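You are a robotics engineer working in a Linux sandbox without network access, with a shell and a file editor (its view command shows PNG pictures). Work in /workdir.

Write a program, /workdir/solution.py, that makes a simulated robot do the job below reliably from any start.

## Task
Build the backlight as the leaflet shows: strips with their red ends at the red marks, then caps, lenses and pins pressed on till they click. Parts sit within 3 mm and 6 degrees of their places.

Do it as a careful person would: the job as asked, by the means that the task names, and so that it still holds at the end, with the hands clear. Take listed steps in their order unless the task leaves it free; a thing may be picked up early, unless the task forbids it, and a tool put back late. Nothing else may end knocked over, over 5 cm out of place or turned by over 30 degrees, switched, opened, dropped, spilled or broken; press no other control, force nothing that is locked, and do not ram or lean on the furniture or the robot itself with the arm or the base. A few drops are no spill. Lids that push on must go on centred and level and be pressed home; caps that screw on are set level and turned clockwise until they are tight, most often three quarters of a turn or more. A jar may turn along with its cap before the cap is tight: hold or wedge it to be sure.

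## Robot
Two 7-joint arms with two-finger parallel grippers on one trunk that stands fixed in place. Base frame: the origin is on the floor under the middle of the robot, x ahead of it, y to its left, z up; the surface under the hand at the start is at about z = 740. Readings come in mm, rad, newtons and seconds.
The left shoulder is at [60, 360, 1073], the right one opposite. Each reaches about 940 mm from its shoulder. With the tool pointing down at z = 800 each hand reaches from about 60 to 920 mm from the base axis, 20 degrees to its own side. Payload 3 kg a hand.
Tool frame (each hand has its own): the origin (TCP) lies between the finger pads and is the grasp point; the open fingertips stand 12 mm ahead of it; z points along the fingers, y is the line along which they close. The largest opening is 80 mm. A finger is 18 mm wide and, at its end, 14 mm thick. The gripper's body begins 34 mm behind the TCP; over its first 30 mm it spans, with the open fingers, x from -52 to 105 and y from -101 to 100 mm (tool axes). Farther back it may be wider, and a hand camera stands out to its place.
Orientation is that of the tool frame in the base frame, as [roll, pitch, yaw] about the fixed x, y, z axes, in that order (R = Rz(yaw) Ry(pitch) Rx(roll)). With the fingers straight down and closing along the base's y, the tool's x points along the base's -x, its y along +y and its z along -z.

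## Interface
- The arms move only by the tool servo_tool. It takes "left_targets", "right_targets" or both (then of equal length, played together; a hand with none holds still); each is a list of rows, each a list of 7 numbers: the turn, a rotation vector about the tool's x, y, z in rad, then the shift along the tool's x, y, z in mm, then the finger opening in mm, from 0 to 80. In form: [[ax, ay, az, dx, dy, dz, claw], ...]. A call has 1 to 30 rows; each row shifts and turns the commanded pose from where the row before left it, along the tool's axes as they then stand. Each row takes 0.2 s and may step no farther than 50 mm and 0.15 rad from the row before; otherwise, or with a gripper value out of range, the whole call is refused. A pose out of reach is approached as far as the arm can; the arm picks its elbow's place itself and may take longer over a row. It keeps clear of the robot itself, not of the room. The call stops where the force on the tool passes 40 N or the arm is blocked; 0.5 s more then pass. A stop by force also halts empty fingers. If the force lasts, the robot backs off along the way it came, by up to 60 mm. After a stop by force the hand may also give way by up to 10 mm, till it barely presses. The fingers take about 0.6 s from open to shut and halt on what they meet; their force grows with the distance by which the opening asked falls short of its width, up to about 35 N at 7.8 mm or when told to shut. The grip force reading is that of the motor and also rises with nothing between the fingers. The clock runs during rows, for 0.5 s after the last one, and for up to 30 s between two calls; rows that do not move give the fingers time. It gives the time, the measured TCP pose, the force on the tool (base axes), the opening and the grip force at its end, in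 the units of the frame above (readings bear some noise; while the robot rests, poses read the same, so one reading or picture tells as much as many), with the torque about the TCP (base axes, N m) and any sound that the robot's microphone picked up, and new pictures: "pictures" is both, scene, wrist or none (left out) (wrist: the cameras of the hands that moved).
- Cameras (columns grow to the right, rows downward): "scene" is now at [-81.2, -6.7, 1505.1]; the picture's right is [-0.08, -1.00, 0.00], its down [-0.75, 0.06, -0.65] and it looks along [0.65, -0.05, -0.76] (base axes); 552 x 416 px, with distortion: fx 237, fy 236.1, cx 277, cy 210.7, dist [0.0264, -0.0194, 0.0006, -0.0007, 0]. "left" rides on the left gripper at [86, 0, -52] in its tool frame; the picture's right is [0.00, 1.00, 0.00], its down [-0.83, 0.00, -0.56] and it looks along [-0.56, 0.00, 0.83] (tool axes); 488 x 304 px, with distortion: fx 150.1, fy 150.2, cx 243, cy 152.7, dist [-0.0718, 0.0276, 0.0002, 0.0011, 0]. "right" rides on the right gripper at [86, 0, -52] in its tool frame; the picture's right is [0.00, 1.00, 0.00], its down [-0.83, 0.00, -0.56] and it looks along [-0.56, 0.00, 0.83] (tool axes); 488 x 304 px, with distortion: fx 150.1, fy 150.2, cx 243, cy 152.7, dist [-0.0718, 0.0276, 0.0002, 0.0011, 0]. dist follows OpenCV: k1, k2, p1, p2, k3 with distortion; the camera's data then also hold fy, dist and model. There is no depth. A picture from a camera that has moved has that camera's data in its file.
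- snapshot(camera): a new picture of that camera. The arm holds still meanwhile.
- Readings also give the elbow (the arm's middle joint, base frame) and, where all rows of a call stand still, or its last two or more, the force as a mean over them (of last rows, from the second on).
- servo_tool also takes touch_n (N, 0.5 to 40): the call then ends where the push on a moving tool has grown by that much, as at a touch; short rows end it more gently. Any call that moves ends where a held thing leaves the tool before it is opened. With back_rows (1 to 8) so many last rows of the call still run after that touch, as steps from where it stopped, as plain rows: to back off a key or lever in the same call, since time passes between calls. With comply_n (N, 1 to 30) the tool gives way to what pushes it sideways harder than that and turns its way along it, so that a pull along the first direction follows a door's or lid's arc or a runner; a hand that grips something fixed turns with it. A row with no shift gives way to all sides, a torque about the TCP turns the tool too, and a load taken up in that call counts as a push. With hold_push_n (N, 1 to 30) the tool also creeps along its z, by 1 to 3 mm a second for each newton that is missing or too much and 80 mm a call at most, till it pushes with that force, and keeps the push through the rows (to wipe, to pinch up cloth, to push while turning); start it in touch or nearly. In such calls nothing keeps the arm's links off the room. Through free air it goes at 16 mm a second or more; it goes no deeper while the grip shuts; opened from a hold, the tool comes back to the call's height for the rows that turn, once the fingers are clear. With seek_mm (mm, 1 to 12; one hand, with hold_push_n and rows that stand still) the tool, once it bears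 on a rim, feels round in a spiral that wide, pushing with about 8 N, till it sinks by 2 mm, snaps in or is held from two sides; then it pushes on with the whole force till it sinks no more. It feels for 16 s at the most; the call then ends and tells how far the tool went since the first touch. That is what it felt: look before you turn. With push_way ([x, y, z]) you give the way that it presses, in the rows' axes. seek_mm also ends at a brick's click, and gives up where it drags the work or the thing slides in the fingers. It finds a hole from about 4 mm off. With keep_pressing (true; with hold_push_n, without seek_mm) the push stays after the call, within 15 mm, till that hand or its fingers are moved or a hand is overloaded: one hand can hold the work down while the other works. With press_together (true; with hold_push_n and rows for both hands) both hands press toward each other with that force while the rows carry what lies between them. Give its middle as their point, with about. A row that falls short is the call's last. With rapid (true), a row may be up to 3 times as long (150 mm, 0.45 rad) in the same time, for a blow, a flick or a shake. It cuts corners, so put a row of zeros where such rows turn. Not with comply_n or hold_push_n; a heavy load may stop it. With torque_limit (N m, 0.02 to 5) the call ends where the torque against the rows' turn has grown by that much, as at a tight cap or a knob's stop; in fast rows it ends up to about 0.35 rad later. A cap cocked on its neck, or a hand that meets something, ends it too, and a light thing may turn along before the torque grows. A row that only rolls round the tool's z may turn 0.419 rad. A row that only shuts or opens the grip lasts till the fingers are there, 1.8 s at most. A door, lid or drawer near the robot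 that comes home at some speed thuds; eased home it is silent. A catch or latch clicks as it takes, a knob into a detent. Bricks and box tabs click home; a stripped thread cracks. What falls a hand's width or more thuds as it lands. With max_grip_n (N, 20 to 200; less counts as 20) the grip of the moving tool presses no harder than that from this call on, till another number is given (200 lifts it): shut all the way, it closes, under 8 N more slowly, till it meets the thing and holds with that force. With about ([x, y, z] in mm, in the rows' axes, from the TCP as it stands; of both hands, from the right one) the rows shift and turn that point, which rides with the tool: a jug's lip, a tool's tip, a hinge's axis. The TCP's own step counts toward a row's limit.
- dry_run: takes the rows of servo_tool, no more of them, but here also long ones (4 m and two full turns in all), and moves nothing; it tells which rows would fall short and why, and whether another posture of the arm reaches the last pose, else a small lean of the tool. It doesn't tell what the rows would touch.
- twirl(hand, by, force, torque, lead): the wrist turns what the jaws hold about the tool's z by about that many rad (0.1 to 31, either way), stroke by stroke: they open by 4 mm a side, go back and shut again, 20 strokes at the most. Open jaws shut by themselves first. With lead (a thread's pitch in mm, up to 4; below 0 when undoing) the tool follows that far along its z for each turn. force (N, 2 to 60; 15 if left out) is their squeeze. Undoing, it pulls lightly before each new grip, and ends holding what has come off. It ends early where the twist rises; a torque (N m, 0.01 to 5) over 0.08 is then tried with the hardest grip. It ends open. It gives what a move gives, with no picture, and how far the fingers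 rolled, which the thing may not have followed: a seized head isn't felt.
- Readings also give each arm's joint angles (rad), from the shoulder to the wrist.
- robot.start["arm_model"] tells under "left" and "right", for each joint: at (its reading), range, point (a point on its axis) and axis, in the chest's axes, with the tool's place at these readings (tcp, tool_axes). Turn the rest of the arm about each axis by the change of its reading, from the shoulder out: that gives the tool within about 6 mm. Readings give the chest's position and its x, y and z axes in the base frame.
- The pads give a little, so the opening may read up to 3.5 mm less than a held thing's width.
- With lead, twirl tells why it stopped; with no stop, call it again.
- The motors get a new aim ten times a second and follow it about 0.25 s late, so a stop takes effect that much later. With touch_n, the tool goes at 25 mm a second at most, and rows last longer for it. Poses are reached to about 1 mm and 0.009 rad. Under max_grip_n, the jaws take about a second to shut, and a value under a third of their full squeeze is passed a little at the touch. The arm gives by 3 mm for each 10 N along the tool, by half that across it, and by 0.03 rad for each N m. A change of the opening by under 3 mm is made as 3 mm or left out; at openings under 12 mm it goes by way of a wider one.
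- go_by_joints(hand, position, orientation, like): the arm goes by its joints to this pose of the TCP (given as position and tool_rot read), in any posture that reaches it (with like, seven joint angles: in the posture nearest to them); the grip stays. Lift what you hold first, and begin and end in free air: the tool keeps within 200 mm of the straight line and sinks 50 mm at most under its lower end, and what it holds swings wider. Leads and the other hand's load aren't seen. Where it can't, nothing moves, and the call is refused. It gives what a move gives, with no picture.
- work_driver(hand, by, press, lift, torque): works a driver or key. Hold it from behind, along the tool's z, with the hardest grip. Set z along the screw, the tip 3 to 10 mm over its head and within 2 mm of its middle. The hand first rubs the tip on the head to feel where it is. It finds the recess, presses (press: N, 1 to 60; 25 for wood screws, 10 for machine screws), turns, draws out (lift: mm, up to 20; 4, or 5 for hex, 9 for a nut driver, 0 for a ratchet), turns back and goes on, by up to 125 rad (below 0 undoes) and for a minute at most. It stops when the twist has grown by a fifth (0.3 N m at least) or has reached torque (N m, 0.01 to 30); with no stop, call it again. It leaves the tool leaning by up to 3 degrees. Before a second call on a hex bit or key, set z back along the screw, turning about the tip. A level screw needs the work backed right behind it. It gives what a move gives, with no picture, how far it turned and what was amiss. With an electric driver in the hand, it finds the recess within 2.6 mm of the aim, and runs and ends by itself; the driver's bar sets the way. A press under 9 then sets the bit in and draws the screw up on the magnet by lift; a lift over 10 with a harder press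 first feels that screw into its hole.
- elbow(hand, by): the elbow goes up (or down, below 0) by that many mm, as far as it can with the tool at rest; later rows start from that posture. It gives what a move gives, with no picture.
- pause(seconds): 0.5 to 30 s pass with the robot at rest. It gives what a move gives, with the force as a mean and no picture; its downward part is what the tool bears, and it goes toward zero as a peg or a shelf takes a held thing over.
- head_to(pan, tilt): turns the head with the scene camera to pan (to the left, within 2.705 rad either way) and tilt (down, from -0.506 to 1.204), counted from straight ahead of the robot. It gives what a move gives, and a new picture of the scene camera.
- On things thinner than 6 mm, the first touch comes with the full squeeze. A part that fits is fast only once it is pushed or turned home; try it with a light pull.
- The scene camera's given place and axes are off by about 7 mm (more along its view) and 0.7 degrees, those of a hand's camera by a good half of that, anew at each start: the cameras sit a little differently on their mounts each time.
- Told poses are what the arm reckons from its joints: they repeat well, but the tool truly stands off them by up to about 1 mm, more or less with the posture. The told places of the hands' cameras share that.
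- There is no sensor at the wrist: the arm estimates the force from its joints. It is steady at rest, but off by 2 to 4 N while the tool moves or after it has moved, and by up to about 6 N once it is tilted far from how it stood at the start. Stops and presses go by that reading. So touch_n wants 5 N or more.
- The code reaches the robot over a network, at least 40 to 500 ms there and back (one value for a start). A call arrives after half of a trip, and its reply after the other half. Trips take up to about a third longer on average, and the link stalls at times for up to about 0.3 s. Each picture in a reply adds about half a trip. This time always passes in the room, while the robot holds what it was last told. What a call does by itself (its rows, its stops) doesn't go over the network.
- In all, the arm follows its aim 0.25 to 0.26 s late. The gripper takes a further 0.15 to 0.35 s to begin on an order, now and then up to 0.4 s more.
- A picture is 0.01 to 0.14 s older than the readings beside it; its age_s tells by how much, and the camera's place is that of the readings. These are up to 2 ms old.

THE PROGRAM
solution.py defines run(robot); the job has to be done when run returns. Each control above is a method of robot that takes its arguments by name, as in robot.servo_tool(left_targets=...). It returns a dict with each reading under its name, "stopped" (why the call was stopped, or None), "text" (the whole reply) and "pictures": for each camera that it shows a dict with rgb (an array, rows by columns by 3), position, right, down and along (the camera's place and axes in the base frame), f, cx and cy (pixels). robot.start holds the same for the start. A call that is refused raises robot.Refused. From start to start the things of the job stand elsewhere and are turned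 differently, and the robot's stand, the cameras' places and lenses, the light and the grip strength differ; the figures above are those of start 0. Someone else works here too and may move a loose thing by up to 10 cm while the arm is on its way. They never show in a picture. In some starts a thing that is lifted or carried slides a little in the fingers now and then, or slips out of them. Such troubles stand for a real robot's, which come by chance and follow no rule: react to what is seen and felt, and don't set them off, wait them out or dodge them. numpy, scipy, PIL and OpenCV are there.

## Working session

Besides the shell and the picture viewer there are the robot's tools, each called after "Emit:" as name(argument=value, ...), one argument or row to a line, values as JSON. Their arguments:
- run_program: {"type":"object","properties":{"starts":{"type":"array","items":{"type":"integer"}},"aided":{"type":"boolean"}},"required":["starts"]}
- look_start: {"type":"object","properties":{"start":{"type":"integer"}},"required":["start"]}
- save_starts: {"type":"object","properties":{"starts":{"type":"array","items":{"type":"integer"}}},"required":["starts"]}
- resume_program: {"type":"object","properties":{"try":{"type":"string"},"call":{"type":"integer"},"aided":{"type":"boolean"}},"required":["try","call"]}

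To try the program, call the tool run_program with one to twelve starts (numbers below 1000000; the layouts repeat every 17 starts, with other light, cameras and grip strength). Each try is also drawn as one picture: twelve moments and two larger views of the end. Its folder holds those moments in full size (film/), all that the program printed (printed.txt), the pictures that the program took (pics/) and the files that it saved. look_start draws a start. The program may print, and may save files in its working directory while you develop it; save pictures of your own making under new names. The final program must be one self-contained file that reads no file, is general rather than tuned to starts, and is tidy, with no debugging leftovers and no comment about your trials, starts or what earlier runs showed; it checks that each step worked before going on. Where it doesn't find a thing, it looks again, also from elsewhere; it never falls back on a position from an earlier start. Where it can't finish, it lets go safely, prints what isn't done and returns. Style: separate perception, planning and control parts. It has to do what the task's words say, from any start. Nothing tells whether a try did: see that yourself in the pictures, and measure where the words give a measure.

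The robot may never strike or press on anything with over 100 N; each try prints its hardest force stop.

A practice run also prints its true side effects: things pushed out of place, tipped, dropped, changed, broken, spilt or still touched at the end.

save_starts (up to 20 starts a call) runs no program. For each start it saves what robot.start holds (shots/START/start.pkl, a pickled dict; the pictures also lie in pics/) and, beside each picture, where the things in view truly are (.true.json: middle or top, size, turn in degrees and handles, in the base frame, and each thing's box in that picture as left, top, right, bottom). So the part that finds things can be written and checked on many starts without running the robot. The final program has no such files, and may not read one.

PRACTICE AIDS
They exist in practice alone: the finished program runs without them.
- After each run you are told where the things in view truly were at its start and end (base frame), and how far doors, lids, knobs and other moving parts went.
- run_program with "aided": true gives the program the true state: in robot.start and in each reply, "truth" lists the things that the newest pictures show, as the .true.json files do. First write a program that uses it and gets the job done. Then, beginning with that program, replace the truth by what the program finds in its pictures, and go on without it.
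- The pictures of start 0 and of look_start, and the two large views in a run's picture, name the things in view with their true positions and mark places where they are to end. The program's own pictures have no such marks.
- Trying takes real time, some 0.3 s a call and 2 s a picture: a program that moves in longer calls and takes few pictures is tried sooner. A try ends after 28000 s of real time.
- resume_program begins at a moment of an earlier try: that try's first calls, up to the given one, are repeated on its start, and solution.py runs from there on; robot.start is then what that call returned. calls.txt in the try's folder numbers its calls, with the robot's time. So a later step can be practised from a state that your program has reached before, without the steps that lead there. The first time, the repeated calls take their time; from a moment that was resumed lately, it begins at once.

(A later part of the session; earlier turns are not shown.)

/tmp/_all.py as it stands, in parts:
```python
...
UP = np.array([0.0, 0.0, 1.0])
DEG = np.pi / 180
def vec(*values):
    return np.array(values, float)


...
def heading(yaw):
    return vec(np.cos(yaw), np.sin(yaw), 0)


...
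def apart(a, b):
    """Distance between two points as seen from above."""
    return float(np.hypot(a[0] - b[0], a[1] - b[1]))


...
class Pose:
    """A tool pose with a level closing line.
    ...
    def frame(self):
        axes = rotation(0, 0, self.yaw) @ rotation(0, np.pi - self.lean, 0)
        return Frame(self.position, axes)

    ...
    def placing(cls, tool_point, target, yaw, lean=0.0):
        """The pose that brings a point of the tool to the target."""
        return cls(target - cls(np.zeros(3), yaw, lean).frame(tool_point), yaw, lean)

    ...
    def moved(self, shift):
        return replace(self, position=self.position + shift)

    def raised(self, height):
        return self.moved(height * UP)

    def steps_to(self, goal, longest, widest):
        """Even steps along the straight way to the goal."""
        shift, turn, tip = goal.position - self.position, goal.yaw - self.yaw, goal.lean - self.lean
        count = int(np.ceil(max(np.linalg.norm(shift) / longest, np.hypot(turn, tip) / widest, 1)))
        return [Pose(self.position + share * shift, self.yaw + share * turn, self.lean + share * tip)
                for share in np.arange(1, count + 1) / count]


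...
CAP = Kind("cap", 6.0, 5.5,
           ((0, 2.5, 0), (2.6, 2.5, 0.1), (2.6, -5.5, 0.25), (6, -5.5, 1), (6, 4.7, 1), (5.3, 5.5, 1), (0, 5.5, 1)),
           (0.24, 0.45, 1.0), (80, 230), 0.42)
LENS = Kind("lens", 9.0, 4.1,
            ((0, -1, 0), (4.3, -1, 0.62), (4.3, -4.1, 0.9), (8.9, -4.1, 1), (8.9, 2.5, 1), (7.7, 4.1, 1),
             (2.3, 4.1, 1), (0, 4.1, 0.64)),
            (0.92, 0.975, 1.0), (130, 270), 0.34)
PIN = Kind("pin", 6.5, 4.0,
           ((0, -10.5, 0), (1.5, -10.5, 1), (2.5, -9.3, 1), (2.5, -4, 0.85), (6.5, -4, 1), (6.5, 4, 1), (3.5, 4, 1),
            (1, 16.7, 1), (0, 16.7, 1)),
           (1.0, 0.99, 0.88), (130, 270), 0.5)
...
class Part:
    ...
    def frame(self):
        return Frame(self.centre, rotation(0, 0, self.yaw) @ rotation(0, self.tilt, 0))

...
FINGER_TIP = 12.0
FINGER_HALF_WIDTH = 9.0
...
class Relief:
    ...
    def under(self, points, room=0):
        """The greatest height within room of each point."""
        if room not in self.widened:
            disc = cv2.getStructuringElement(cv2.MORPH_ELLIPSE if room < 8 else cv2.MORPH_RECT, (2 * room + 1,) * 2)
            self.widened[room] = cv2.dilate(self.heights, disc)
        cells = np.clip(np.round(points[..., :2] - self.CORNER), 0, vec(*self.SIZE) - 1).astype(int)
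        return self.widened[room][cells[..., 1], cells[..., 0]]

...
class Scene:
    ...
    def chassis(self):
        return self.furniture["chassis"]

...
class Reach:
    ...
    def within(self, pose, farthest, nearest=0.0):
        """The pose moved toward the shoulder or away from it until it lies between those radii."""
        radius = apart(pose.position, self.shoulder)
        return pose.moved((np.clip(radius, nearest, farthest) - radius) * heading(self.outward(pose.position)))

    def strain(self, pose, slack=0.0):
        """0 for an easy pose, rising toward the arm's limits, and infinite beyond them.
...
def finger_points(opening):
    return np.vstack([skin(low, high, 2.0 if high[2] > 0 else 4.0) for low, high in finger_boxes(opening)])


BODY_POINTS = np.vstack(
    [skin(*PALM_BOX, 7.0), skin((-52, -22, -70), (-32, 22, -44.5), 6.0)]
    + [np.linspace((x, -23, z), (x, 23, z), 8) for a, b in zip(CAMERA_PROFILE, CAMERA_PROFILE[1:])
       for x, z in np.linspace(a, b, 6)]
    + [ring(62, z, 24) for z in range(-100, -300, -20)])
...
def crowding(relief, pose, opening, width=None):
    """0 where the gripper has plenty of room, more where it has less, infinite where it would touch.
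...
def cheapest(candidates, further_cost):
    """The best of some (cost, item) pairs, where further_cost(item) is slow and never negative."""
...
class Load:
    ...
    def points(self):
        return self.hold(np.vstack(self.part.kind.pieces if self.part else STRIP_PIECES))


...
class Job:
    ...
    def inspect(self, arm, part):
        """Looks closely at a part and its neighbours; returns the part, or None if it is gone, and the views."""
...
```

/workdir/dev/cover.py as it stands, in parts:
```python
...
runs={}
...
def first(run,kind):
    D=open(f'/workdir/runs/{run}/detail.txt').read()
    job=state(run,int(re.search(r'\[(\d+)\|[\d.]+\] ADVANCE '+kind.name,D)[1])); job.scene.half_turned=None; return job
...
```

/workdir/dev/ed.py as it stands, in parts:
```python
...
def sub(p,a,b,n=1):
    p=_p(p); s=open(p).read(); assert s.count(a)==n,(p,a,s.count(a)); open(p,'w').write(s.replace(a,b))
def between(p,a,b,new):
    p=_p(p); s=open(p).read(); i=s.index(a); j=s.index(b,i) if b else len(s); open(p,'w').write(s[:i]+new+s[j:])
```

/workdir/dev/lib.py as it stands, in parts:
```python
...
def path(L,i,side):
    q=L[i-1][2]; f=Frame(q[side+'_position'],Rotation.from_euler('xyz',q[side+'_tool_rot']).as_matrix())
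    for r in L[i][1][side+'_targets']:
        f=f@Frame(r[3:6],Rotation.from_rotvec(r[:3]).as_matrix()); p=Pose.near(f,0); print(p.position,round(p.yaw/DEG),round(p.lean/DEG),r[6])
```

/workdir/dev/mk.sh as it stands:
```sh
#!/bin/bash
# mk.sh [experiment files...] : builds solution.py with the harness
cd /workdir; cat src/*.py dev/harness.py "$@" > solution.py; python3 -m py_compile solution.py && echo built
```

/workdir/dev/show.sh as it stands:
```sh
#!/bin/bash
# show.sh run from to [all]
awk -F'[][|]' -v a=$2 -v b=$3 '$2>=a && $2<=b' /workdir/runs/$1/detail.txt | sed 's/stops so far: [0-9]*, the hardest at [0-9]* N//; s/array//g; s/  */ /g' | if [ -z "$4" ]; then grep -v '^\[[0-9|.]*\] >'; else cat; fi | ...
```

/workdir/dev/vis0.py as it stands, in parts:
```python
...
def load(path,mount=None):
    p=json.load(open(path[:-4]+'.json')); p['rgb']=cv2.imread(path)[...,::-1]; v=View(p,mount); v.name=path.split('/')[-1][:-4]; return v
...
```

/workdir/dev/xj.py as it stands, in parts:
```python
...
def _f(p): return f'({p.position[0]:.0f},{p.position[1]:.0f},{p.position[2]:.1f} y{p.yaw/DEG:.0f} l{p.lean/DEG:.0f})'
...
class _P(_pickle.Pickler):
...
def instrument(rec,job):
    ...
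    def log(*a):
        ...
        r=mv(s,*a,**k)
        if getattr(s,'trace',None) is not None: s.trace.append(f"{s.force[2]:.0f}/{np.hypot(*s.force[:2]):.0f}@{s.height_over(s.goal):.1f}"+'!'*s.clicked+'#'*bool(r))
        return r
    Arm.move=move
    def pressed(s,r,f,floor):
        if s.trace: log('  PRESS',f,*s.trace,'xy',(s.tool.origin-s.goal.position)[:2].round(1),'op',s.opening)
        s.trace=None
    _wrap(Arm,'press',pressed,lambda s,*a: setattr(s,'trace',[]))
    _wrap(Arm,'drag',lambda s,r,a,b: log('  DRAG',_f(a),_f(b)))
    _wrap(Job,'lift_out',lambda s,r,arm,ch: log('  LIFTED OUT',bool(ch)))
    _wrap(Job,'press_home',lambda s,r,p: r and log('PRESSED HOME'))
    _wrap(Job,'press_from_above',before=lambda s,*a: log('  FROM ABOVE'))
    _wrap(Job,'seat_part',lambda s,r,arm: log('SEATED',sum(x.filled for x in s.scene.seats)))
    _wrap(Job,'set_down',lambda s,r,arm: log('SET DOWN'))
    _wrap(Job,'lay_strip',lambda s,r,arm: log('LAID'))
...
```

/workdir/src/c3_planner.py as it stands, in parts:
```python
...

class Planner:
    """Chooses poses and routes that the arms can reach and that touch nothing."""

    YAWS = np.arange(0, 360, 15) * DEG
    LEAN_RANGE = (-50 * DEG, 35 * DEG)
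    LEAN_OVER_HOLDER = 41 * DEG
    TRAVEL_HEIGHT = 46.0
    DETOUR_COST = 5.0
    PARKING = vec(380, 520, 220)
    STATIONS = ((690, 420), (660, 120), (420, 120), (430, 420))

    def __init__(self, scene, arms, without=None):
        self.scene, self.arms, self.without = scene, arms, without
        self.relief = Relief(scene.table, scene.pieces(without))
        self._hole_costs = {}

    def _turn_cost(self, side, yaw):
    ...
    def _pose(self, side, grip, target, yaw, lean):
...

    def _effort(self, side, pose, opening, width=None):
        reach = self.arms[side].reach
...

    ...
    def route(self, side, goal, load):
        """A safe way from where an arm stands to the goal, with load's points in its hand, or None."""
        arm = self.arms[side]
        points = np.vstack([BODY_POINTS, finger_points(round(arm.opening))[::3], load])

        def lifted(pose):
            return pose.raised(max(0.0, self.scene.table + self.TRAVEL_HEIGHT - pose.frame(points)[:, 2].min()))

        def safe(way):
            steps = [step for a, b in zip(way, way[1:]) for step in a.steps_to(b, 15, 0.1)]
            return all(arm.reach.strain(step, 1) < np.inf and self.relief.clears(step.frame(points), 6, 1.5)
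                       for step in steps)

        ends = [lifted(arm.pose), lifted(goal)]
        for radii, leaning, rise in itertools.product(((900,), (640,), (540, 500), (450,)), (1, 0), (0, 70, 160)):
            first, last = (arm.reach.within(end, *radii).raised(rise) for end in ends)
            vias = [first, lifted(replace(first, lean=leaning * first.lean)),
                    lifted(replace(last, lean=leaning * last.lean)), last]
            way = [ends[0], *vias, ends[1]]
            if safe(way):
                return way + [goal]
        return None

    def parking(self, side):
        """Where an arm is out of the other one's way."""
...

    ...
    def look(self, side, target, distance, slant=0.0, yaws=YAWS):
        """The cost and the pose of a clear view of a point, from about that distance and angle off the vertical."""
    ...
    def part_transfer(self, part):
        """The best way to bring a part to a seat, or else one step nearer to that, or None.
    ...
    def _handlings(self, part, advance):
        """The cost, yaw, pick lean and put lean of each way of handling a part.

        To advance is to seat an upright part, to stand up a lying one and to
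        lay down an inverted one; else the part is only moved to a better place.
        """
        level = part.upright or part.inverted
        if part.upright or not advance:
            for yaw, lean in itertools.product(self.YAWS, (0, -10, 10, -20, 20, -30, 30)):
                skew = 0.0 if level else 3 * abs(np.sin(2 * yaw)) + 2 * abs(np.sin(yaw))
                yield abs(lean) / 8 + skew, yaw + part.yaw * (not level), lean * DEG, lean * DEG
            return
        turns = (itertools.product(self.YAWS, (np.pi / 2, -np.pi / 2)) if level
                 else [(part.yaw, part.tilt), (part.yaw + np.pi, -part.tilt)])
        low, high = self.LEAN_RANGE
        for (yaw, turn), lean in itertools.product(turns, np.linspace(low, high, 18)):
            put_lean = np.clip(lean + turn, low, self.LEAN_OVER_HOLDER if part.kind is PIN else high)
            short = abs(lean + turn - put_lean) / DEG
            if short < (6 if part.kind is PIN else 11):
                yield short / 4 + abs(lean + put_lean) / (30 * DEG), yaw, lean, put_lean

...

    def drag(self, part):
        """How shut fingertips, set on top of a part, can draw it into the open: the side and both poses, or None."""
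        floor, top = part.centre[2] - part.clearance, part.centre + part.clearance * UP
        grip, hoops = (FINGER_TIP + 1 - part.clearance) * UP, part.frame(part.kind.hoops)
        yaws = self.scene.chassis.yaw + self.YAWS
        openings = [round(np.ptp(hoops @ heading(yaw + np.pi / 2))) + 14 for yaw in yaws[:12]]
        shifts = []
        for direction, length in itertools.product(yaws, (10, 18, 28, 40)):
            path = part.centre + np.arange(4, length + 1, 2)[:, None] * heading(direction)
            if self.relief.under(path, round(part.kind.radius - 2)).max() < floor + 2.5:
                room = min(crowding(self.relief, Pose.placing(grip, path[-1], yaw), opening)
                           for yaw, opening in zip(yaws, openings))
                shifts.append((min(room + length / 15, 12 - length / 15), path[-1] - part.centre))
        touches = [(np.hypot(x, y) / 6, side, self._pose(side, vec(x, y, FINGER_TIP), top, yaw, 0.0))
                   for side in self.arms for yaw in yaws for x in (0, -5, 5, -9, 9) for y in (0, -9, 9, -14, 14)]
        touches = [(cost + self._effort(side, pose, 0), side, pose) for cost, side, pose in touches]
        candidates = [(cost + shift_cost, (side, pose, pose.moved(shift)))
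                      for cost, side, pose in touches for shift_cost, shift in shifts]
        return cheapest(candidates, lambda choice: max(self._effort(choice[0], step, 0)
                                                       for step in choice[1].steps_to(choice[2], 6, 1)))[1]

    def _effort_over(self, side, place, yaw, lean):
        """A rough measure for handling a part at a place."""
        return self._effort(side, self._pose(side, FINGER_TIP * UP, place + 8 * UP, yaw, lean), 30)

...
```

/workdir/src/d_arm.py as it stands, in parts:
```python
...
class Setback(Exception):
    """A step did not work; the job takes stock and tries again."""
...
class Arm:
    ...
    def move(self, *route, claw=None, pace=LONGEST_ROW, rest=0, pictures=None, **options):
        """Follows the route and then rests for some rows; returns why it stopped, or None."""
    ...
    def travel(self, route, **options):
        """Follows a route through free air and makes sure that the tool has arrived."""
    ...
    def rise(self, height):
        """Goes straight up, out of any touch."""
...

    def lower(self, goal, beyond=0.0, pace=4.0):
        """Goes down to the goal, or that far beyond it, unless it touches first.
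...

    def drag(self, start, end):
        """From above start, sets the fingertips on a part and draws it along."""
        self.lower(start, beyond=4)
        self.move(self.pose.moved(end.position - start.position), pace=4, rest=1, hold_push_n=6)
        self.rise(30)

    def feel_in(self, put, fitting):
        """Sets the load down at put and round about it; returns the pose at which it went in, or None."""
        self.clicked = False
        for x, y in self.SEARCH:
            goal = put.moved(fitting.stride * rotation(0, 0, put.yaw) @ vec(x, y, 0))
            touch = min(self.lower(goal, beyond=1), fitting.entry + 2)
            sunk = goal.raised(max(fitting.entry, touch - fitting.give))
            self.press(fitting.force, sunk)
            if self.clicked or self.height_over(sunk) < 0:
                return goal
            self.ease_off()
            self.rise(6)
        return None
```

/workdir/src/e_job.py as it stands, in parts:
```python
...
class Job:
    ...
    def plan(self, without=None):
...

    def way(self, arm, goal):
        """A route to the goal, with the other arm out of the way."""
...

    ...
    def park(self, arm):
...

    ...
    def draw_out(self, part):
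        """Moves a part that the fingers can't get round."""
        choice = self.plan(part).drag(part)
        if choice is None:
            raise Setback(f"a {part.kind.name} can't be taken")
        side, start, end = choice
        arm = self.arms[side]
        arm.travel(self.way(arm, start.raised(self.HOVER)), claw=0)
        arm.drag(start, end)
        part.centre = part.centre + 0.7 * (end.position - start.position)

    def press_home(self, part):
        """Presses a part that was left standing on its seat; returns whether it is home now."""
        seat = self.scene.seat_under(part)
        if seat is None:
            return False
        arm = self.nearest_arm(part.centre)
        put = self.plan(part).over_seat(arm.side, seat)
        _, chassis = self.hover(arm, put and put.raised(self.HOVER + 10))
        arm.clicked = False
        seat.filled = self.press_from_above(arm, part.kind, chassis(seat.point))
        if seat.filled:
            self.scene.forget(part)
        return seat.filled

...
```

```bash
cd /workdir && cp -r src bak/src_029 && python3 - <<'E'
import sys; sys.path.insert(0,'/workdir/dev')
from ed import *
f='src/c3_planner.py'
import inspect,ed; print(inspect.getsource(ed))
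E
grep -n "class Relief" -A60 src/b4_scene.py src/b*.py | head -80; grep -n "def inland" -A12 src/b4_scene.py
```

```text
def _p(p): return '/workdir/'+(p if '/' in p else 'src/'+p)
def sub(p,a,b,n=1):
    p=_p(p); s=open(p).read(); assert s.count(a)==n,(p,a,s.count(a)); open(p,'w').write(s.replace(a,b))
def between(p,a,b,new):
    p=_p(p); s=open(p).read(); i=s.index(a); j=s.index(b,i) if b else len(s); open(p,'w').write(s[:i]+new+s[j:])

src/b4_scene.py:7:class Relief:
src/b4_scene.py-8-    """The height of some things on the table, on a grid of 1 mm."""
src/b4_scene.py-9-
src/b4_scene.py-10-    CORNER, SIZE = vec(100, -900), (1100, 1800)
src/b4_scene.py-11-
src/b4_scene.py-12-    def __init__(self, table, pieces):
src/b4_scene.py-13-        """Each convex piece counts as high as its highest point."""
src/b4_scene.py-14-        self.table = table
src/b4_scene.py-15-        self.heights = np.full(self.SIZE[::-1], table, np.float32)
src/b4_scene.py-16-        self.widened = {}
src/b4_scene.py-17-        for points in sorted(pieces, key=lambda piece: piece[:, 2].max()):
src/b4_scene.py-18-            hull = cv2.convexHull(np.round(points[:, :2] - self.CORNER).astype(np.int32))
src/b4_scene.py-19-            cv2.fillConvexPoly(self.heights, hull, max(table, float(points[:, 2].max())))
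src/b4_scene.py-20-
src/b4_scene.py-21-    def under(self, points, room=0):
src/b4_scene.py-22-        """The greatest height within room of each point."""
src/b4_scene.py-23-        if room not in self.widened:
src/b4_scene.py-24-            disc = cv2.getStructuringElement(cv2.MORPH_ELLIPSE if room < 8 else cv2.MORPH_RECT, (2 * room + 1,) * 2)
src/b4_scene.py-25-            self.widened[room] = cv2.dilate(self.heights, disc)
src/b4_scene.py-26-        cells = np.clip(np.round(points[..., :2] - self.CORNER), 0, vec(*self.SIZE) - 1).astype(int)
src/b4_scene.py-27-        return self.widened[room][cells[..., 1], cells[..., 0]]
src/b4_scene.py-28-
src/b4_scene.py-29-    def clears(self, points, room, headroom):
src/b4_scene.py-30-        return bool((points[:, 2] - self.under(points, room)).min() >= headroom)
src/b4_scene.py-31-
src/b4_scene.py-32-
src/b4_scene.py-33-@dataclass(eq=False)
src/b4_scene.py-34-class Seat:
src/b4_scene.py-35-    """A place in the chassis for a strip (kind None) or a part: where its origin belongs."""
src/b4_scene.py-36-    kind: Kind
src/b4_scene.py-37-    point: np.ndarray
src/b4_scene.py-38-    filled: bool = False
src/b4_scene.py-39-
src/b4_scene.py-40-    def __str__(self):
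src/b4_scene.py-41-        return f"{self.kind.name if self.kind else 'strip'} at ({self.point[0]:.0f}, {self.point[1]:.0f})"
src/b4_scene.py-42-
src/b4_scene.py-43-
src/b4_scene.py-44-class Scene:
src/b4_scene.py-45-    """The things on the table as last seen, and which seats are filled."""
src/b4_scene.py-46-
src/b4_scene.py-47-    def __init__(self):
src/b4_scene.py-48-        self.table = NOMINAL_TABLE
src/b4_scene.py-49-        self.furniture, self.strips, self.parts = {}, [], []
src/b4_scene.py-50-        self.bare_table = self.table_edge = self.half_turned = None
src/b4_scene.py-51-        self.seats = (
src/b4_scene.py-52-            [Seat(None, vec(0, y, LAID_STRIP_HEIGHT)) for y in RIB_ROWS]
src/b4_scene.py-53-            + [Seat(kind, vec(x, y, LAID_STRIP_HEIGHT + kind.half_height))
src/b4_scene.py-54-               for kind, xs in ((CAP, STRIP_HOLES), (LENS, DIODES)) for y in RIB_ROWS for x in xs]
src/b4_scene.py-55-            + [Seat(PIN, vec(x, y, SOCKET_HEIGHT + PIN.half_height)) for x, y in SOCKETS])
src/b4_scene.py-56-
src/b4_scene.py-57-    @property
src/b4_scene.py-58-    def chassis(self):
src/b4_scene.py-59-        return self.furniture["chassis"]
src/b4_scene.py-60-
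src/b4_scene.py-61-    def open_seats(self, kind):
src/b4_scene.py-62-        return [seat for seat in self.seats if seat.kind is kind and not seat.filled]
src/b4_scene.py-63-
src/b4_scene.py-64-    def loose(self, kind):
src/b4_scene.py-65-        return self.strips if kind is None else [part for part in self.parts if part.kind is kind]
src/b4_scene.py-66-
src/b4_scene.py-67-    def holes(self):
--
src/b4_scene.py:7:class Relief:
src/b4_scene.py-8-    """The height of some things on the table, on a grid of 1 mm."""
src/b4_scene.py-9-
src/b4_scene.py-10-    CORNER, SIZE = vec(100, -900), (1100, 1800)
src/b4_scene.py-11-
src/b4_scene.py-12-    def __init__(self, table, pieces):
src/b4_scene.py-13-        """Each convex piece counts as high as its highest point."""
src/b4_scene.py-14-        self.table = table
src/b4_scene.py-15-        self.heights = np.full(self.SIZE[::-1], table, np.float32)
src/b4_scene.py-16-        self.widened = {}
src/b4_scene.py-17-        for points in sorted(pieces, key=lambda piece: piece[:, 2].max()):
src/b4_scene.py-18-            hull = cv2.convexHull(np.round(points[:, :2] - self.CORNER).astype(np.int32))
src/b4_scene.py-19-            cv2.fillConvexPoly(self.heights, hull, max(table, float(points[:, 2].max())))
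src/b4_scene.py-20-
src/b4_scene.py-21-    def under(self, points, room=0):
src/b4_scene.py-22-        """The greatest height within room of each point."""
src/b4_scene.py-23-        if room not in self.widened:
src/b4_scene.py-24-            disc = cv2.getStructuringElement(cv2.MORPH_ELLIPSE if room < 8 else cv2.MORPH_RECT, (2 * room + 1,) * 2)
138:    def inland(self, point):
139-        """How far a point lies from the table's edge."""
140-        return cv2.pointPolygonTest(self.table_edge, point[:2].tolist(), True) + 40
141-
142-    def spots(self, view, ground):
143-        """Guesses at the blue and the pale parts in one view."""
144-        leaflet = [self.furniture["leaflet"](piece * (1, 1.1, 1)) for piece in PIECES["leaflet"]
145-                   if "leaflet" in self.furniture]
146-        pale = [self.chassis(slab(CHASSIS_HALF, WALL_HEIGHT))] + [
147-            strip(slab(vec(*STRIP_HALF) + 3, PLUG_HEIGHT)) for strip in self.strips]
148-        rays = view.rays
149-        heights = self.table + vec(0.5, 5, 10, 15, 19, 25, 60, 120, 190, 250)
150-        samples = np.array([view.at_height(rays, height) for height in heights if height < view.camera.origin[2]])
```

```bash
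cd /workdir && python3 - <<'E'
import sys; sys.path.insert(0,'/workdir/dev')
from ed import *
f='c3_planner.py'
sub(f,'''class Planner:
''','''@dataclass
class Drag:
    """At start, a fingertip of a hand with that opening stands on a part; it then draws the part along by shift."""
    side: str
    opening: float
    start: Pose
    shift: np.ndarray


class Planner:
''')
sub(f,'''    LEAN_OVER_HOLDER = 41 * DEG
''','''    LEAN_OVER_HOLDER = 41 * DEG
    MILD_LEANS = (0, -10, 10, -20, 20, -30, 30)
    STEEP_LEANS = (35, -40, -50)
''')
sub(f,'''            for yaw, lean in itertools.product(self.YAWS, (0, -10, 10, -20, 20, -30, 30)):
''','''            for yaw, lean in itertools.product(self.YAWS, self.MILD_LEANS + (() if advance else self.STEEP_LEANS)):
''')
between(f,'    def drag(self, part):','    def _effort_over(','''    def _shifts(self, part):
        """The cost of each free way to draw a part; it should end with room round it and within easy reach."""
        floor, hoops = part.centre[2] - part.clearance, part.frame(part.kind.hoops)
        grip, yaws = (FINGER_TIP + 1 - part.clearance) * UP, self.scene.chassis.yaw + self.YAWS
        openings = [round(np.ptp(hoops @ heading(yaw + np.pi / 2))) + 14 for yaw in yaws[:12]]
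        for direction, length in itertools.product(yaws, (10, 18, 28, 40, 60)):
            path = part.centre + np.arange(4, length + 1, 2)[:, None] * heading(direction)
            if self.relief.under(path, round(part.kind.radius - 2)).max() < floor + 2.5:
                room = min(crowding(self.relief, Pose.placing(grip, path[-1], yaw), opening)
                           for yaw, opening in zip(yaws, openings))
                distance = min(apart(path[-1], arm.reach.shoulder) for arm in self.arms.values())
                yield (min(room + length / 15, 12 - length / 15) + max(0, distance - self.EASY_REACH) / 5,
                       path[-1] - part.centre)

    def _touches(self, part):
        """The cost of each way to set a fingertip on top of a part, with the side, the opening and the pose."""
        top = part.centre + part.clearance * UP
        fingers = [(abs(y) / 6, 0, y) for y in (0, -9, 9, -14, 14)] + [(3, 80, y) for y in (-47, 47)]
        spots = [(abs(ahead) / 6, 0, ahead) for ahead in (0, -5, 5, -9, 9)] + [
            (abs(lean) / 8 + 8 * share, lean, -np.sign(lean) * share * part.kind.radius)
            for lean in self.MILD_LEANS[3:] + self.STEEP_LEANS for share in (0, 0.5)]
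        for side, yaw, (finger_cost, opening, y), (spot_cost, lean, ahead) in itertools.product(
                self.arms, self.scene.chassis.yaw + self.YAWS, fingers, spots):
            edge = vec(np.sign(lean) * (FINGER_HALF_WIDTH - 1), y, FINGER_TIP)
            pose = self._pose(side, edge, top + ahead * heading(yaw), yaw, lean * DEG)
            effort = self._effort(side, pose, opening)
            if np.isfinite(effort):
                yield finger_cost + spot_cost + effort, side, opening, pose

    def drag(self, part):
        """The best way to draw a part to where the fingers can get round it, or None."""
        def further_cost(drag):
            steps = drag.start.steps_to(drag.start.moved(drag.shift), 6, 1)
            return max(self._effort(drag.side, step, drag.opening) for step in steps)

        return cheapest([(cost + shift_cost, Drag(*touch, shift)) for (cost, *touch), (shift_cost, shift)
                         in itertools.product(self._touches(part), self._shifts(part))], further_cost)[1]

''')
sub(f,'''    DETOUR_COST = 5.0
''','''    EASY_REACH = 780.0
    DETOUR_COST = 5.0
''')
f='e_job.py'
between(f,'        choice = self.plan(part).drag(part)','    def press_home(','''        drag = self.plan(part).drag(part)
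        if drag is None:
            raise Setback(f"a {part.kind.name} can't be taken")
        arm = self.arms[drag.side]
        arm.travel(self.way(arm, drag.start.raised(self.HOVER)), claw=drag.opening)
        arm.drag(drag.start, drag.shift)
        part.centre = part.centre + 0.7 * drag.shift

''')
f='d_arm.py'
between(f,'    def drag(self, start, end):','    def feel_in(','''    def drag(self, start, shift):
        """From above start, sets a fingertip on a part and draws it along."""
        self.lower(start, beyond=4)
        self.move(self.pose.moved(shift), pace=4, rest=1, hold_push_n=6, push_way=(-UP @ self.aim.axes).tolist())
        self.rise(30)

''')
sub('dev/xj.py',"log('  DRAG',_f(a),_f(b))","log('  DRAG',_f(a),b.round(),s.claw)")
E
cat > dev/cover2.py <<'E'
import sys; sys.path.insert(0,'/workdir/dev')
from cover import *
def f(p): return f'({p.position[0]:.0f},{p.position[1]:.0f},{p.position[2]:.1f} y{p.yaw/DEG:.0f} l{p.lean/DEG:.0f})'
def two(case):
    lay,name,i,c=case; kind={'cap':CAP,'lens':LENS,'pin':PIN}[name]
    job=first(runs[lay],kind); p=job.scene.parts[i]; p.centre=c; out=f'{lay} {name} {c[:2].round()} r{min(apart(c,(60,y)) for y in (360,-360)):.0f}:'
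    for _ in range(4):
        t=time.time(); plan=job.plan(p); tr=plan.part_transfer(p)
        if tr:
            arm=job.arms[tr.side]; ok=job.plan().route(tr.side,tr.pick.raised(22),np.zeros((0,3)))
            out+=f' TAKE {f(tr.pick)} seat{tr.seating} route{bool(ok)} strain{arm.reach.strain(tr.pick):.1f} {time.time()-t:.0f}s'; break
        d=plan.drag(p)
        if not d: out+=f' NONE {time.time()-t:.0f}s'; break
        ok=job.plan().route(d.side,d.start.raised(22),np.zeros((0,3)))
        out+=f' DRAG op{d.opening} {f(d.start)} {d.shift[:2].round()} route{bool(ok)} {time.time()-t:.0f}s;'; p.centre=p.centre+d.shift
    return out
if __name__=='__main__':
    C=pickle.load(open('/tmp/hard.pkl','rb'))
    with Pool(2) as P:
        for s in P.imap(two,C): print(s)
E
cp /tmp/hard.pkl dev/hard.pkl; time python3 dev/cover2.py
```

```text
1 lens [896. 198.] r851: DRAG op0 (884,202,762.6 y115 l-50) [-49.  34.] routeTrue 2s; TAKE (846,232,755.3 y-0 l10) seatTrue routeTrue strain0.2 1s
4 lens [879. -36.] r880: TAKE (875,-37,757.3 y195 l-40) seatFalse routeFalse strain2.7 1s
4 lens [920. 240.] r869: DRAG op0 (917,242,763.0 y-21 l30) [-56.  21.] routeFalse 2s; TAKE (862,265,756.1 y-60 l35) seatFalse routeTrue strain0.1 0s
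6 lens [936. 272.] r881: DRAG op80 (905,236,762.7 y-42 l30) [-59.  12.] routeTrue 2s; TAKE (877,284,754.8 y-15 l10) seatTrue routeTrue strain1.0 2s
6 lens [971. 236.] r919: NONE 2s
12 lens [933. 251.] r880: DRAG op80 (890,231,763.7 y117 l-40) [-57.  19.] routeTrue 2s; TAKE (874,271,756.1 y-30 l10) seatTrue routeTrue strain1.0 1s
12 lens [944. 271.] r888: DRAG op80 (906,244,763.8 y-48 l35) [-40.  45.] routeTrue 2s; TAKE (905,316,756.9 y0 l20) seatTrue routeTrue strain0.9 1s
14 cap [ 946. -333.] r887: TAKE (937,-333,756.4 y180 l-40) seatFalse routeTrue strain2.8 1s
14 cap [ 962. -520.] r916: NONE 2s
14 lens [899. 101.] r878: DRAG op80 (880,144,762.8 y-155 l-30) [-17.   6.] routeTrue 2s; TAKE (883,107,756.5 y-180 l-30) seatTrue routeTrue strain1.2 1s
14 lens [973. 228.] r923: NONE 2s
14 lens [985. 222.] r936: NONE 2s
14 lens [965. 281.] r909: NONE 2s
15 lens [931. 293.] r874: TAKE (929,293,756.1 y-15 l35) seatFalse routeTrue strain2.0 1s
16 lens [884. 190.] r842: DRAG op80 (910,229,762.9 y-34 l35) [-12.  59.] routeTrue 2s; TAKE (871,250,755.2 y-30 l10) seatTrue routeTrue strain1.0 2s
16 lens [908. 196.] r864: DRAG op80 (861,195,762.3 y101 l-50) [-27.  54.] routeTrue 2s; TAKE (883,249,756.0 y-30 l20) seatTrue routeTrue strain0.5 1s
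2 cap [ 918. -371.] r858: TAKE (913,-376,755.4 y-135 l-50) seatFalse routeTrue strain1.0 1s
real	0m20.524s
user	0m38.740s
sys	0m0.441s
```

```bash
cd /workdir && cat > /tmp/dbg.py <<'E'
import sys; sys.path.insert(0,'/workdir/dev')
from cover2 import *
C=pickle.load(open('/tmp/hard.pkl','rb'))
for case in C[1:3]:
    lay,name,i,c=case; kind={'cap':CAP,'lens':LENS,'pin':PIN}[name]
    job=first(runs[lay],kind); p=job.scene.parts[i]; p.centre=c
    plan=job.plan(p); tr=plan.part_transfer(p); d=None if tr else plan.drag(p)
    side,goal=(tr.side,tr.pick) if tr else (d.side,d.start); arm=job.arms[side]
    print(side,f(arm.pose),arm.opening,f(goal), job.scene.furniture['leaflet'].origin, job.scene.furniture['leaflet'].yaw/DEG)
    pl=job.plan(); points = np.vstack([BODY_POINTS, finger_points(round(arm.opening))[::3]])
    for h in (22,30,40,50,60):
        g=goal.raised(h); P=g.frame(points); gap=P[:,2]-pl.relief.under(P,6); print(h,arm.reach.strain(g,1),gap.min().round(1),points[gap.argmin()],P[gap.argmin()],P[:,2].min().round())
    g=goal.raised(45)
    for r in (860,840,800,760,700,640):
        q=arm.reach.within(g,r); P=q.frame(points); gap=P[:,2]-pl.relief.under(P,6); print(' r',r,arm.reach.strain(q,1),gap.min().round(1),points[gap.argmin()])
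E
python3 /tmp/dbg.py
```

```text
right (614,-217,878.5 y-75 l-22) 19.7 (875,-37,757.3 y195 l-40) [920.  -12.  740.4] 4.0
22 2.4877750880758773 15.7 [-9. 12. 12.] [878.57 -48.8  764.31] 764.0
30 2.4096853482477827 23.7 [-9. 12. 12.] [878.57 -48.8  772.31] 772.0
40 2.314511156694077 33.7 [-9. 12. 12.] [878.57 -48.8  782.31] 782.0
50 2.2226869494348267 43.7 [-9. 12. 12.] [878.57 -48.8  792.31] 792.0
60 2.134457132188431 53.7 [-9. 12. 12.] [878.57 -48.8  802.31] 802.0
 r 860 2.249061629722058 43.9 [ -1. -10.  12.]
 r 840 2.9428112634288555 46.9 [-9. 12. 12.]
 r 800 inf 42.3 [-52.  -16.5 -44.5]
 r 760 inf 41.3 [-10.  -19.8  -8. ]
 r 700 inf 33.9 [ -9. -20.  12.]
 r 640 inf 33.9 [ -9. -20.  12.]
left (380,520,960.4 y0 l0) 50.3 (917,242,763.0 y-21 l30) [920.  -12.  740.4] 4.0
22 1.0964040155786021 -27.5 [ -9. -35.  12.] [917.7  204.14 779.1 ] 770.0
30 1.0208329258893316 -19.5 [ -9. -35.  12.] [917.7  204.14 787.1 ] 778.0
40 0.9279199017649312 -9.5 [ -9. -35.  12.] [917.7  204.14 797.1 ] 788.0
50 0.8370392850836854 0.5 [ -9. -35.  12.] [917.7  204.14 807.1 ] 798.0
60 0.7482451106625578 10.5 [ -9. -35.  12.] [917.7  204.14 817.1 ] 808.0
 r 860 0.8607217381999839 8.7 [ -9. -35.  12.]
 r 840 0.9580376706035341 52.7 [ 9. 27. 12.]
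 r 800 1.5980056473787967 44.5 [  9. -35.  12.]
 r 760 1.96036966157763 40.7 [ 9. 27. 12.]
 r 700 inf 33.5 [  7. -39.  12.]
 r 640 inf 40.7 [  9. -35.  12.]
```

```bash
cd /workdir && python3 - <<'E'
import sys; sys.path.insert(0,'/workdir/dev')
from ed import *
f='c3_planner.py'
between(f,'        for radii, leaning, rise in itertools.product(((900,)','            if safe(way):','''        for used, radii, leaning, rise in itertools.product(
                (slice(0, 4), slice(0, 3), slice(1, 4), slice(1, 3)), ((900,), (640,), (540, 500), (450,)), (1, 0),
                (0, 70, 160)):
            first, last = (arm.reach.within(end, *radii).raised(rise) for end in ends)
            vias = [first, lifted(replace(first, lean=leaning * first.lean)),
                    lifted(replace(last, lean=leaning * last.lean)), last]
            way = [ends[0], *vias[used], ends[1]]
''')
sub('e_job.py','''        arm.travel(self.way(arm, drag.start.raised(self.HOVER)), claw=drag.opening)
''','''        self.park(arm)
        arm.move(claw=drag.opening)
        arm.travel(self.way(arm, drag.start.raised(self.HOVER)))
''')
s=open('dev/cover2.py').read()
s=s.replace('''ok=job.plan().route(tr.side,tr.pick.raised(22),np.zeros((0,3)))''','''look=job.plan().look(tr.side,p.centre,125)[1]; out+=f' look{bool(look)}'; ok=there_and_back(job,tr.side,tr.pick,30,look)''')
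s=s.replace('''ok=job.plan().route(d.side,d.start.raised(22),np.zeros((0,3)))''','''ok=there_and_back(job,d.side,d.start,d.opening,None,d.shift)''')
s=s.replace('def two(','''def there_and_back(job,side,pose,op,frm=None,shift=0):
    arm=job.arms[side]; plan=job.plan(); park=plan.parking(side); arm.reading={**arm.reading,side+'_opening':op}; arm.pose=frm or park
    a=plan.route(side,pose.raised(22),np.zeros((0,3))); arm.pose=pose.moved(shift).raised(30); b=plan.route(side,park,np.zeros((0,3))); arm.pose=park
    if not (a and b): print('ROUTE',bool(a),bool(b))
    return a and b
def two(''')
open('dev/cover2.py','w').write(s)
E
time python3 dev/cover2.py
```

```text
1 lens [896. 198.] r851: DRAG op0 (884,202,762.6 y115 l-50) [-49.  34.] routeTrue 2s; lookTrue TAKE (846,232,755.3 y-0 l10) seatTrue routeTrue strain0.2 1s
4 lens [879. -36.] r880: lookTrue TAKE (875,-37,757.3 y195 l-40) seatFalse routeTrue strain2.7 1s
4 lens [920. 240.] r869: DRAG op0 (917,242,763.0 y-21 l30) [-56.  21.] routeTrue 2s; lookTrue TAKE (862,265,756.1 y-60 l35) seatFalse routeTrue strain0.1 0s
6 lens [936. 272.] r881: DRAG op80 (905,236,762.7 y-42 l30) [-59.  12.] routeTrue 2s; lookTrue TAKE (877,284,754.8 y-15 l10) seatTrue routeTrue strain1.0 2s
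6 lens [971. 236.] r919: NONE 2s
12 lens [933. 251.] r880: DRAG op80 (890,231,763.7 y117 l-40) [-57.  19.] routeTrue 2s; lookTrue TAKE (874,271,756.1 y-30 l10) seatTrue routeTrue strain1.0 1s
12 lens [944. 271.] r888: DRAG op80 (906,244,763.8 y-48 l35) [-40.  45.] routeTrue 2s; lookTrue TAKE (905,316,756.9 y0 l20) seatTrue routeTrue strain0.9 2s
14 cap [ 946. -333.] r887: lookTrue TAKE (937,-333,756.4 y180 l-40) seatFalse routeTrue strain2.8 1s
14 cap [ 962. -520.] r916: NONE 2s
14 lens [899. 101.] r878: DRAG op80 (880,144,762.8 y-155 l-30) [-17.   6.] routeTrue 2s; lookTrue TAKE (883,107,756.5 y-180 l-30) seatTrue routeTrue strain1.2 1s
14 lens [973. 228.] r923: NONE 2s
14 lens [985. 222.] r936: NONE 2s
14 lens [965. 281.] r909: NONE 2s
15 lens [931. 293.] r874: lookTrue TAKE (929,293,756.1 y-15 l35) seatFalse routeTrue strain2.0 2s
16 lens [884. 190.] r842: DRAG op80 (910,229,762.9 y-34 l35) [-12.  59.] routeTrue 2s; lookTrue TAKE (871,250,755.2 y-30 l10) seatTrue routeTrue strain1.0 2s
16 lens [908. 196.] r864: DRAG op80 (861,195,762.3 y101 l-50) [-27.  54.] routeTrue 2s; lookTrue TAKE (883,249,756.0 y-30 l20) seatTrue routeTrue strain0.5 1s
2 cap [ 918. -371.] r858: lookTrue TAKE (913,-376,755.4 y-135 l-50) seatFalse routeTrue strain1.0 1s
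real	0m20.867s
user	0m39.414s
sys	0m0.449s
```

```bash
cd /workdir && dev/mk.sh dev/xj.py
```

```text
built
```

Emit:
run_program(
  starts=[155],
  aided=true,
)

```text
start 155: the program ran to its end; ended at 1082 s after 497 calls; force stops 0; side effects: none; picture: runs/030_start155/film.png
truly, at the start (base frame, mm): backlight chassis middle [694.0, -14.0, 750.0], turned 89.0 degrees; diode strip middle [673.0, -222.0, 762.0], turned 0.0 degrees; diode strip middle [673.0, -272.0, 762.0], turned 0.0 degrees; diode strip middle [673.0, -322.0, 762.0], turned 0.0 degrees; retaining cap middle [663.0, -364.0, 757.0], turned 111.0 degrees; retaining cap middle [681.0, -462.0, 745.0], turned 157.0 degrees; retaining cap middle [622.0, -399.0, 757.0], turned -72.0 degrees; diode lens middle [819.0, 251.0, 744.0], turned 179.0 degrees; diode lens middle [812.0, 190.0, 744.0], turned 23.0 degrees; diode lens middle [770.0, 187.0, 744.0], turned -18.0 degrees; diode lens middle [701.0, 312.0, 756.0], turned -90.0 degrees; diode lens middle [733.0, 276.0, 756.0], turned 81.0 degrees; diode lens middle [701.0, 228.0, 756.0], turned -90.0 degrees; diode lens middle [689.0, 358.0, 744.0], turned 71.0 degrees; diode lens middle [655.0, 270.0, 756.0], turned -90.0 degrees; diode lens middle [655.0, 228.0, 756.0], turned -90.0 degrees
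truly, at the end (base frame, mm): backlight chassis middle [696.0, -18.0, 750.0], turned 88.0 degrees; diode strip middle [756.0, -19.0, 755.0], turned 88.0 degrees; diode strip middle [636.0, -15.0, 755.0], turned 88.0 degrees; diode strip middle [696.0, -18.0, 755.0], turned 88.0 degrees; retaining cap middle [692.0, -135.0, 759.0], turned -158.0 degrees; retaining cap middle [700.0, 117.0, 759.0], turned 48.0 degrees; retaining cap middle [640.0, 119.0, 759.0], turned 116.0 degrees; retaining cap middle [760.0, 116.0, 759.0], turned -169.0 degrees; retaining cap middle [752.0, -137.0, 759.0], turned 107.0 degrees; retaining cap middle [632.0, -134.0, 759.0], turned 130.0 degrees; diode lens middle [699.0, 62.0, 757.0], turned 163.0 degrees; diode lens middle [634.0, -95.0, 757.0], turned 22.0 degrees; diode lens middle [696.0, -18.0, 757.0], turned -19.0 degrees; diode lens middle [756.0, -19.0, 757.0], turned -64.0 degrees; diode lens middle [694.0, -97.0, 757.0], turned -53.0 degrees; diode lens middle [636.0, -15.0, 757.0], turned -90.0 degrees
[337|689] no seat can be reached with the lens.
[433|928] the left hand lost its load.
[497|1082] The backlight is built.
[497|1082] wall 2018 calls 497
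```

```bash
cd /workdir; grep -n "ADVANCE cap" -A14 runs/030_start155/detail.txt | grep -E "ADVANCE|INSPECT|grip|SET DOWN|SEATED|SURVEY|!!|DRAG" | cut -c1-170; grep -E "!!|SURVEY" runs/030_start155/detail.txt | cut -c1-220
```

```text
35:[62|197.4] ADVANCE cap
36-[63|200.7] INSPECT right cap[ 663.2 -364.2  758.3] t0 y0 q0.96 T cap d[-0.2  0.2 -1.3] t0 y111.0
39-[66|207.0]   grip 10.8 [0.3 0.  9.5] seating
44-[81|225.2] SEATED 4
45:[81|225.2] ADVANCE cap
46-[82|229.0] INSPECT right cap[ 622.1 -399.4  758.3] t0 y0 q0.98 T cap d[-0.1  0.4 -1.3] t0 y-72.0
49-[85|235.7]   grip 10.9 [0.4 0.  9.7] seating
53-[98|255.1] SEATED 5
54:[98|255.1] ADVANCE cap
55-[99|259.3] INSPECT right cap[ 867.4 -378.1  746.3] t0 y0 q0.98 T cap d[ 0.6  1.1 -1.3] t0 y-68.0
58-[103|271.4]   grip 10.6 [-2.8  0.  10.6] seating
63-[116|287.9] SEATED 6
64:[116|287.9] ADVANCE cap
65-[117|291.7] INSPECT right cap[ 681.4 -462.6  746.3] t180 y0 q0.95 T cap d[-0.4  0.6 -1.3] t180 y157.0
68-[120|301.9]   grip 10.6 [-0.6  0.  12.9] put lean -50
71-[126|314.0] SET DOWN
72:[126|314.0] ADVANCE cap
73-[127|316.7] INSPECT right cap[ 704.1 -487.7  746.3] t0 y0 q0.96 T cap d[-0.1 -0.3 -1.3] t0 y-65.0
76-[130|323.4]   grip 10.6 [0.5 0.  9.8] seating
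80-[142|341.4] SEATED 7
81:[142|341.4] ADVANCE cap
82-[143|345.4] INSPECT right cap[ 804.9 -495.1  746.3] t0 y0 q0.97 T cap d[ 0.1  1.1 -1.3] t0 y-99.0
86-[147|353.9]   grip 10.8 [-0.5  0.   9.7] seating
91-[161|373.5] SEATED 8
92:[161|373.5] ADVANCE cap
95-[166|386.8] INSPECT right cap[ 638.7 -558.2  746.8] t90 y-86 q0.94 T cap d[ 0.3  0.2 -0.8] t85 y-177.0
98-[169|394.6]   grip 11.0 [ 0.4  0.  11.6] put lean -50
101-[175|407.3] SET DOWN
102:[175|407.3] ADVANCE cap
103-[176|410.1] INSPECT right cap[ 643.1 -557.7  746.3] t0 y0 q0.97 T cap d[-0.1 -0.3 -1.3] t0 y-106.0
106-[179|417.7]   grip 10.7 [ 1.5  0.  11.1] seating
110-[191|434.2] SEATED 9
115-[195|451.1] ADVANCE lens
[10|26.9] SURVEY 740.0 {'cha': (692, -14, 89), 'lea': (860, -104, -2), 'hol': (676, 272, 0), 'boa': (660, -397, 177), 'rac': (668, 275, 0)} strips 3 {'cap': 6, 'lens': 9, 'pin': 3} pin[ 559.6 -317.7  763. ] t90 y-174 q0.
[28|90.3] SURVEY 740.8 {'cha': (694, -15, 89), 'lea': (864, -104, -2), 'hol': (678, 269, 0), 'boa': (662, -397, 177), 'rac': (673, -252, 0)} strips 3 {'cap': 6, 'lens': 9, 'pin': 2}
[337|689.0] !! Trying again: no seat can be reached with the lens.
[348|717.0] SURVEY 740.8 {'cha': (696, -17, 88), 'lea': (860, -100, -4), 'hol': (678, 269, 0), 'boa': (662, -397, 178), 'rac': (674, -273, 0)} strips 0 {'cap': 0, 'lens': 0, 'pin': 4} pin[ 586.1 -250.7  765.3] t90 y-78 q
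[433|928.2] !! Trying again: the left hand lost its load.
[445|956.1] SURVEY 740.8 {'cha': (696, -18, 88), 'lea': (860, -112, -4), 'hol': (678, 268, 1), 'boa': (662, -397, -2), 'rac': (673, -273, 0)} strips 0 {'cap': 0, 'lens': 1, 'pin': 2} pin[ 586.2 -323.4  765.3] t90 y82 q0.
[497|1082.1] !! The backlight is built.
```

```bash
cd /workdir && W=200 dev/show.sh 030_start155 318 372 | head -50
```

```text
[318|650.4] SEATED 16
[318|650.4] ADVANCE lens
[319|653.7] INSPECT left lens[700.9 311.1 756.9] t0 y0 q0.99 T lens d[ 0.1 0.9 -0.9] t0 y-90.0
[320|656.9] examine 2 lens[700.7 311.1 756.7] t0 y0 q0.98 q [0.99, 0.96] T lens d[ 0.3 0.9 -0.7] t0 y-90.0
[321|659.4] lower left (700,312,766.2 y-60 l0) over 0.6 xy [-0.5 0. ] yaw -0.08 F [ 0.3 0.2 -2. ] CLICK
[322|660.8] grip 16.6 [-1.8 -0. 10.1] seating
[323|664.1] chassis (([695.7, -16.8, 741. ]), 88.22)
[324|666.2] lower left (755,-18,768.2 y-60 l0) over 0.9 xy [ 0.6 -0.1] yaw -0.08 F [-2.7 3.6 3.5] 
[330|671.0] PRESS 27 5/5@0.9 8/5@0.9 12/7@0.8 14/6@0.8 16/3@0.6 19/4@-0.2! xy [0.5 0.4] op 16.3
[333|675.0] SEATED 17
[333|675.0] ADVANCE lens
[334|678.4] INSPECT left lens[688.3 356.7 744.9] t0 y0 q0.99 T cap d[ 11.7 -237.7 14.1] t0 y48.0
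[335|684.9] examine 2 lens[687.9 356.7 744.8] t0 y0 q0.96 q [0.99, 0.92] T cap d[ 12.1 -237.7 14.2] t0 y48.0
[336|687.4] lower left (688,356,756.4 y-90 l20) over -1.0 xy [0. 0.4] yaw 0.29 F [ 0.3 1.3 -2. ] CLICK
[337|689.0] grip 16.3 [4.3 0. 9.7] seating
[337|689.0] !! Trying again: no seat can be reached with the lens.
[348|717.0] filled? lens at (-80, -60) False
[348|717.0] filled? lens at (-80, -60) False
[348|717.0] filled? lens at (-80, -60) False
[348|717.0] filled? lens at (-80, -60) False
[348|717.0] filled? lens at (-80, -60) None
[348|717.0] filled? lens at (-80, -60) False
[348|717.0] SURVEY 740.8 {'cha': (696, -17, 88), 'lea': (860, -100, -4), 'hol': (678, 269, 0), 'boa': (662, -397, 178), 'rac': (674, -273, 0)} strips 0 {'cap': 0, 'lens': 0, 'pin': 4} pin[ 586.1 -250.
[348|717.0] ADVANCE lens
[352|745.0] lower left (680,399,755.7 y-75 l20) over 0.0 xy [ 0.4 -0. ] yaw 0.09 F [ 0.7 0.8 -0.4] CLICK
[354|747.8] SET DOWN
[354|747.8] ADVANCE lens
[355|751.0] INSPECT left lens[679.6 400. 744.9] t0 y0 q0.99 T lens d[ 0.4 1. -0.9] t0 y86.0
[356|756.9] examine 2 lens[679.5 400. 744.9] t0 y0 q0.98 q [0.99, 0.97] T lens d[ 0.5 1. -0.9] t0 y86.0
[357|759.4] lower left (680,399,756.5 y-75 l20) over 0.0 xy [0.1 0. ] yaw 0.05 F [-0.3 1.8 -0.6] CLICK
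[358|760.8] grip 16.2 [ 5. 0. 10.5] seating
[359|764.7] chassis (([695.9, -16.8, 741.3]), 88.05)
[360|767.0] lower left (754,-100,770.0 y-45 l20) over 0.6 xy [ 0.2 -0.4] yaw 0.07 F [1. 2.2 2.4] 
[363|769.5] PRESS 27 6/4@0.5 6/2@0.4 8/2@-0.5! xy [0.3 0. ] op 16.2
[366|773.2] SEATED 18
[370|784.3] chassis (([697.2, -17.5, 740.4]), 88.0)
[370|784.3] filled? lens at (80, 0) None
[370|784.3] filled? lens at (80, 60) None
[371|786.4] chassis (([696.9, -17.1, 740.6]), 88.07)
[371|786.4] ADVANCE pin
```

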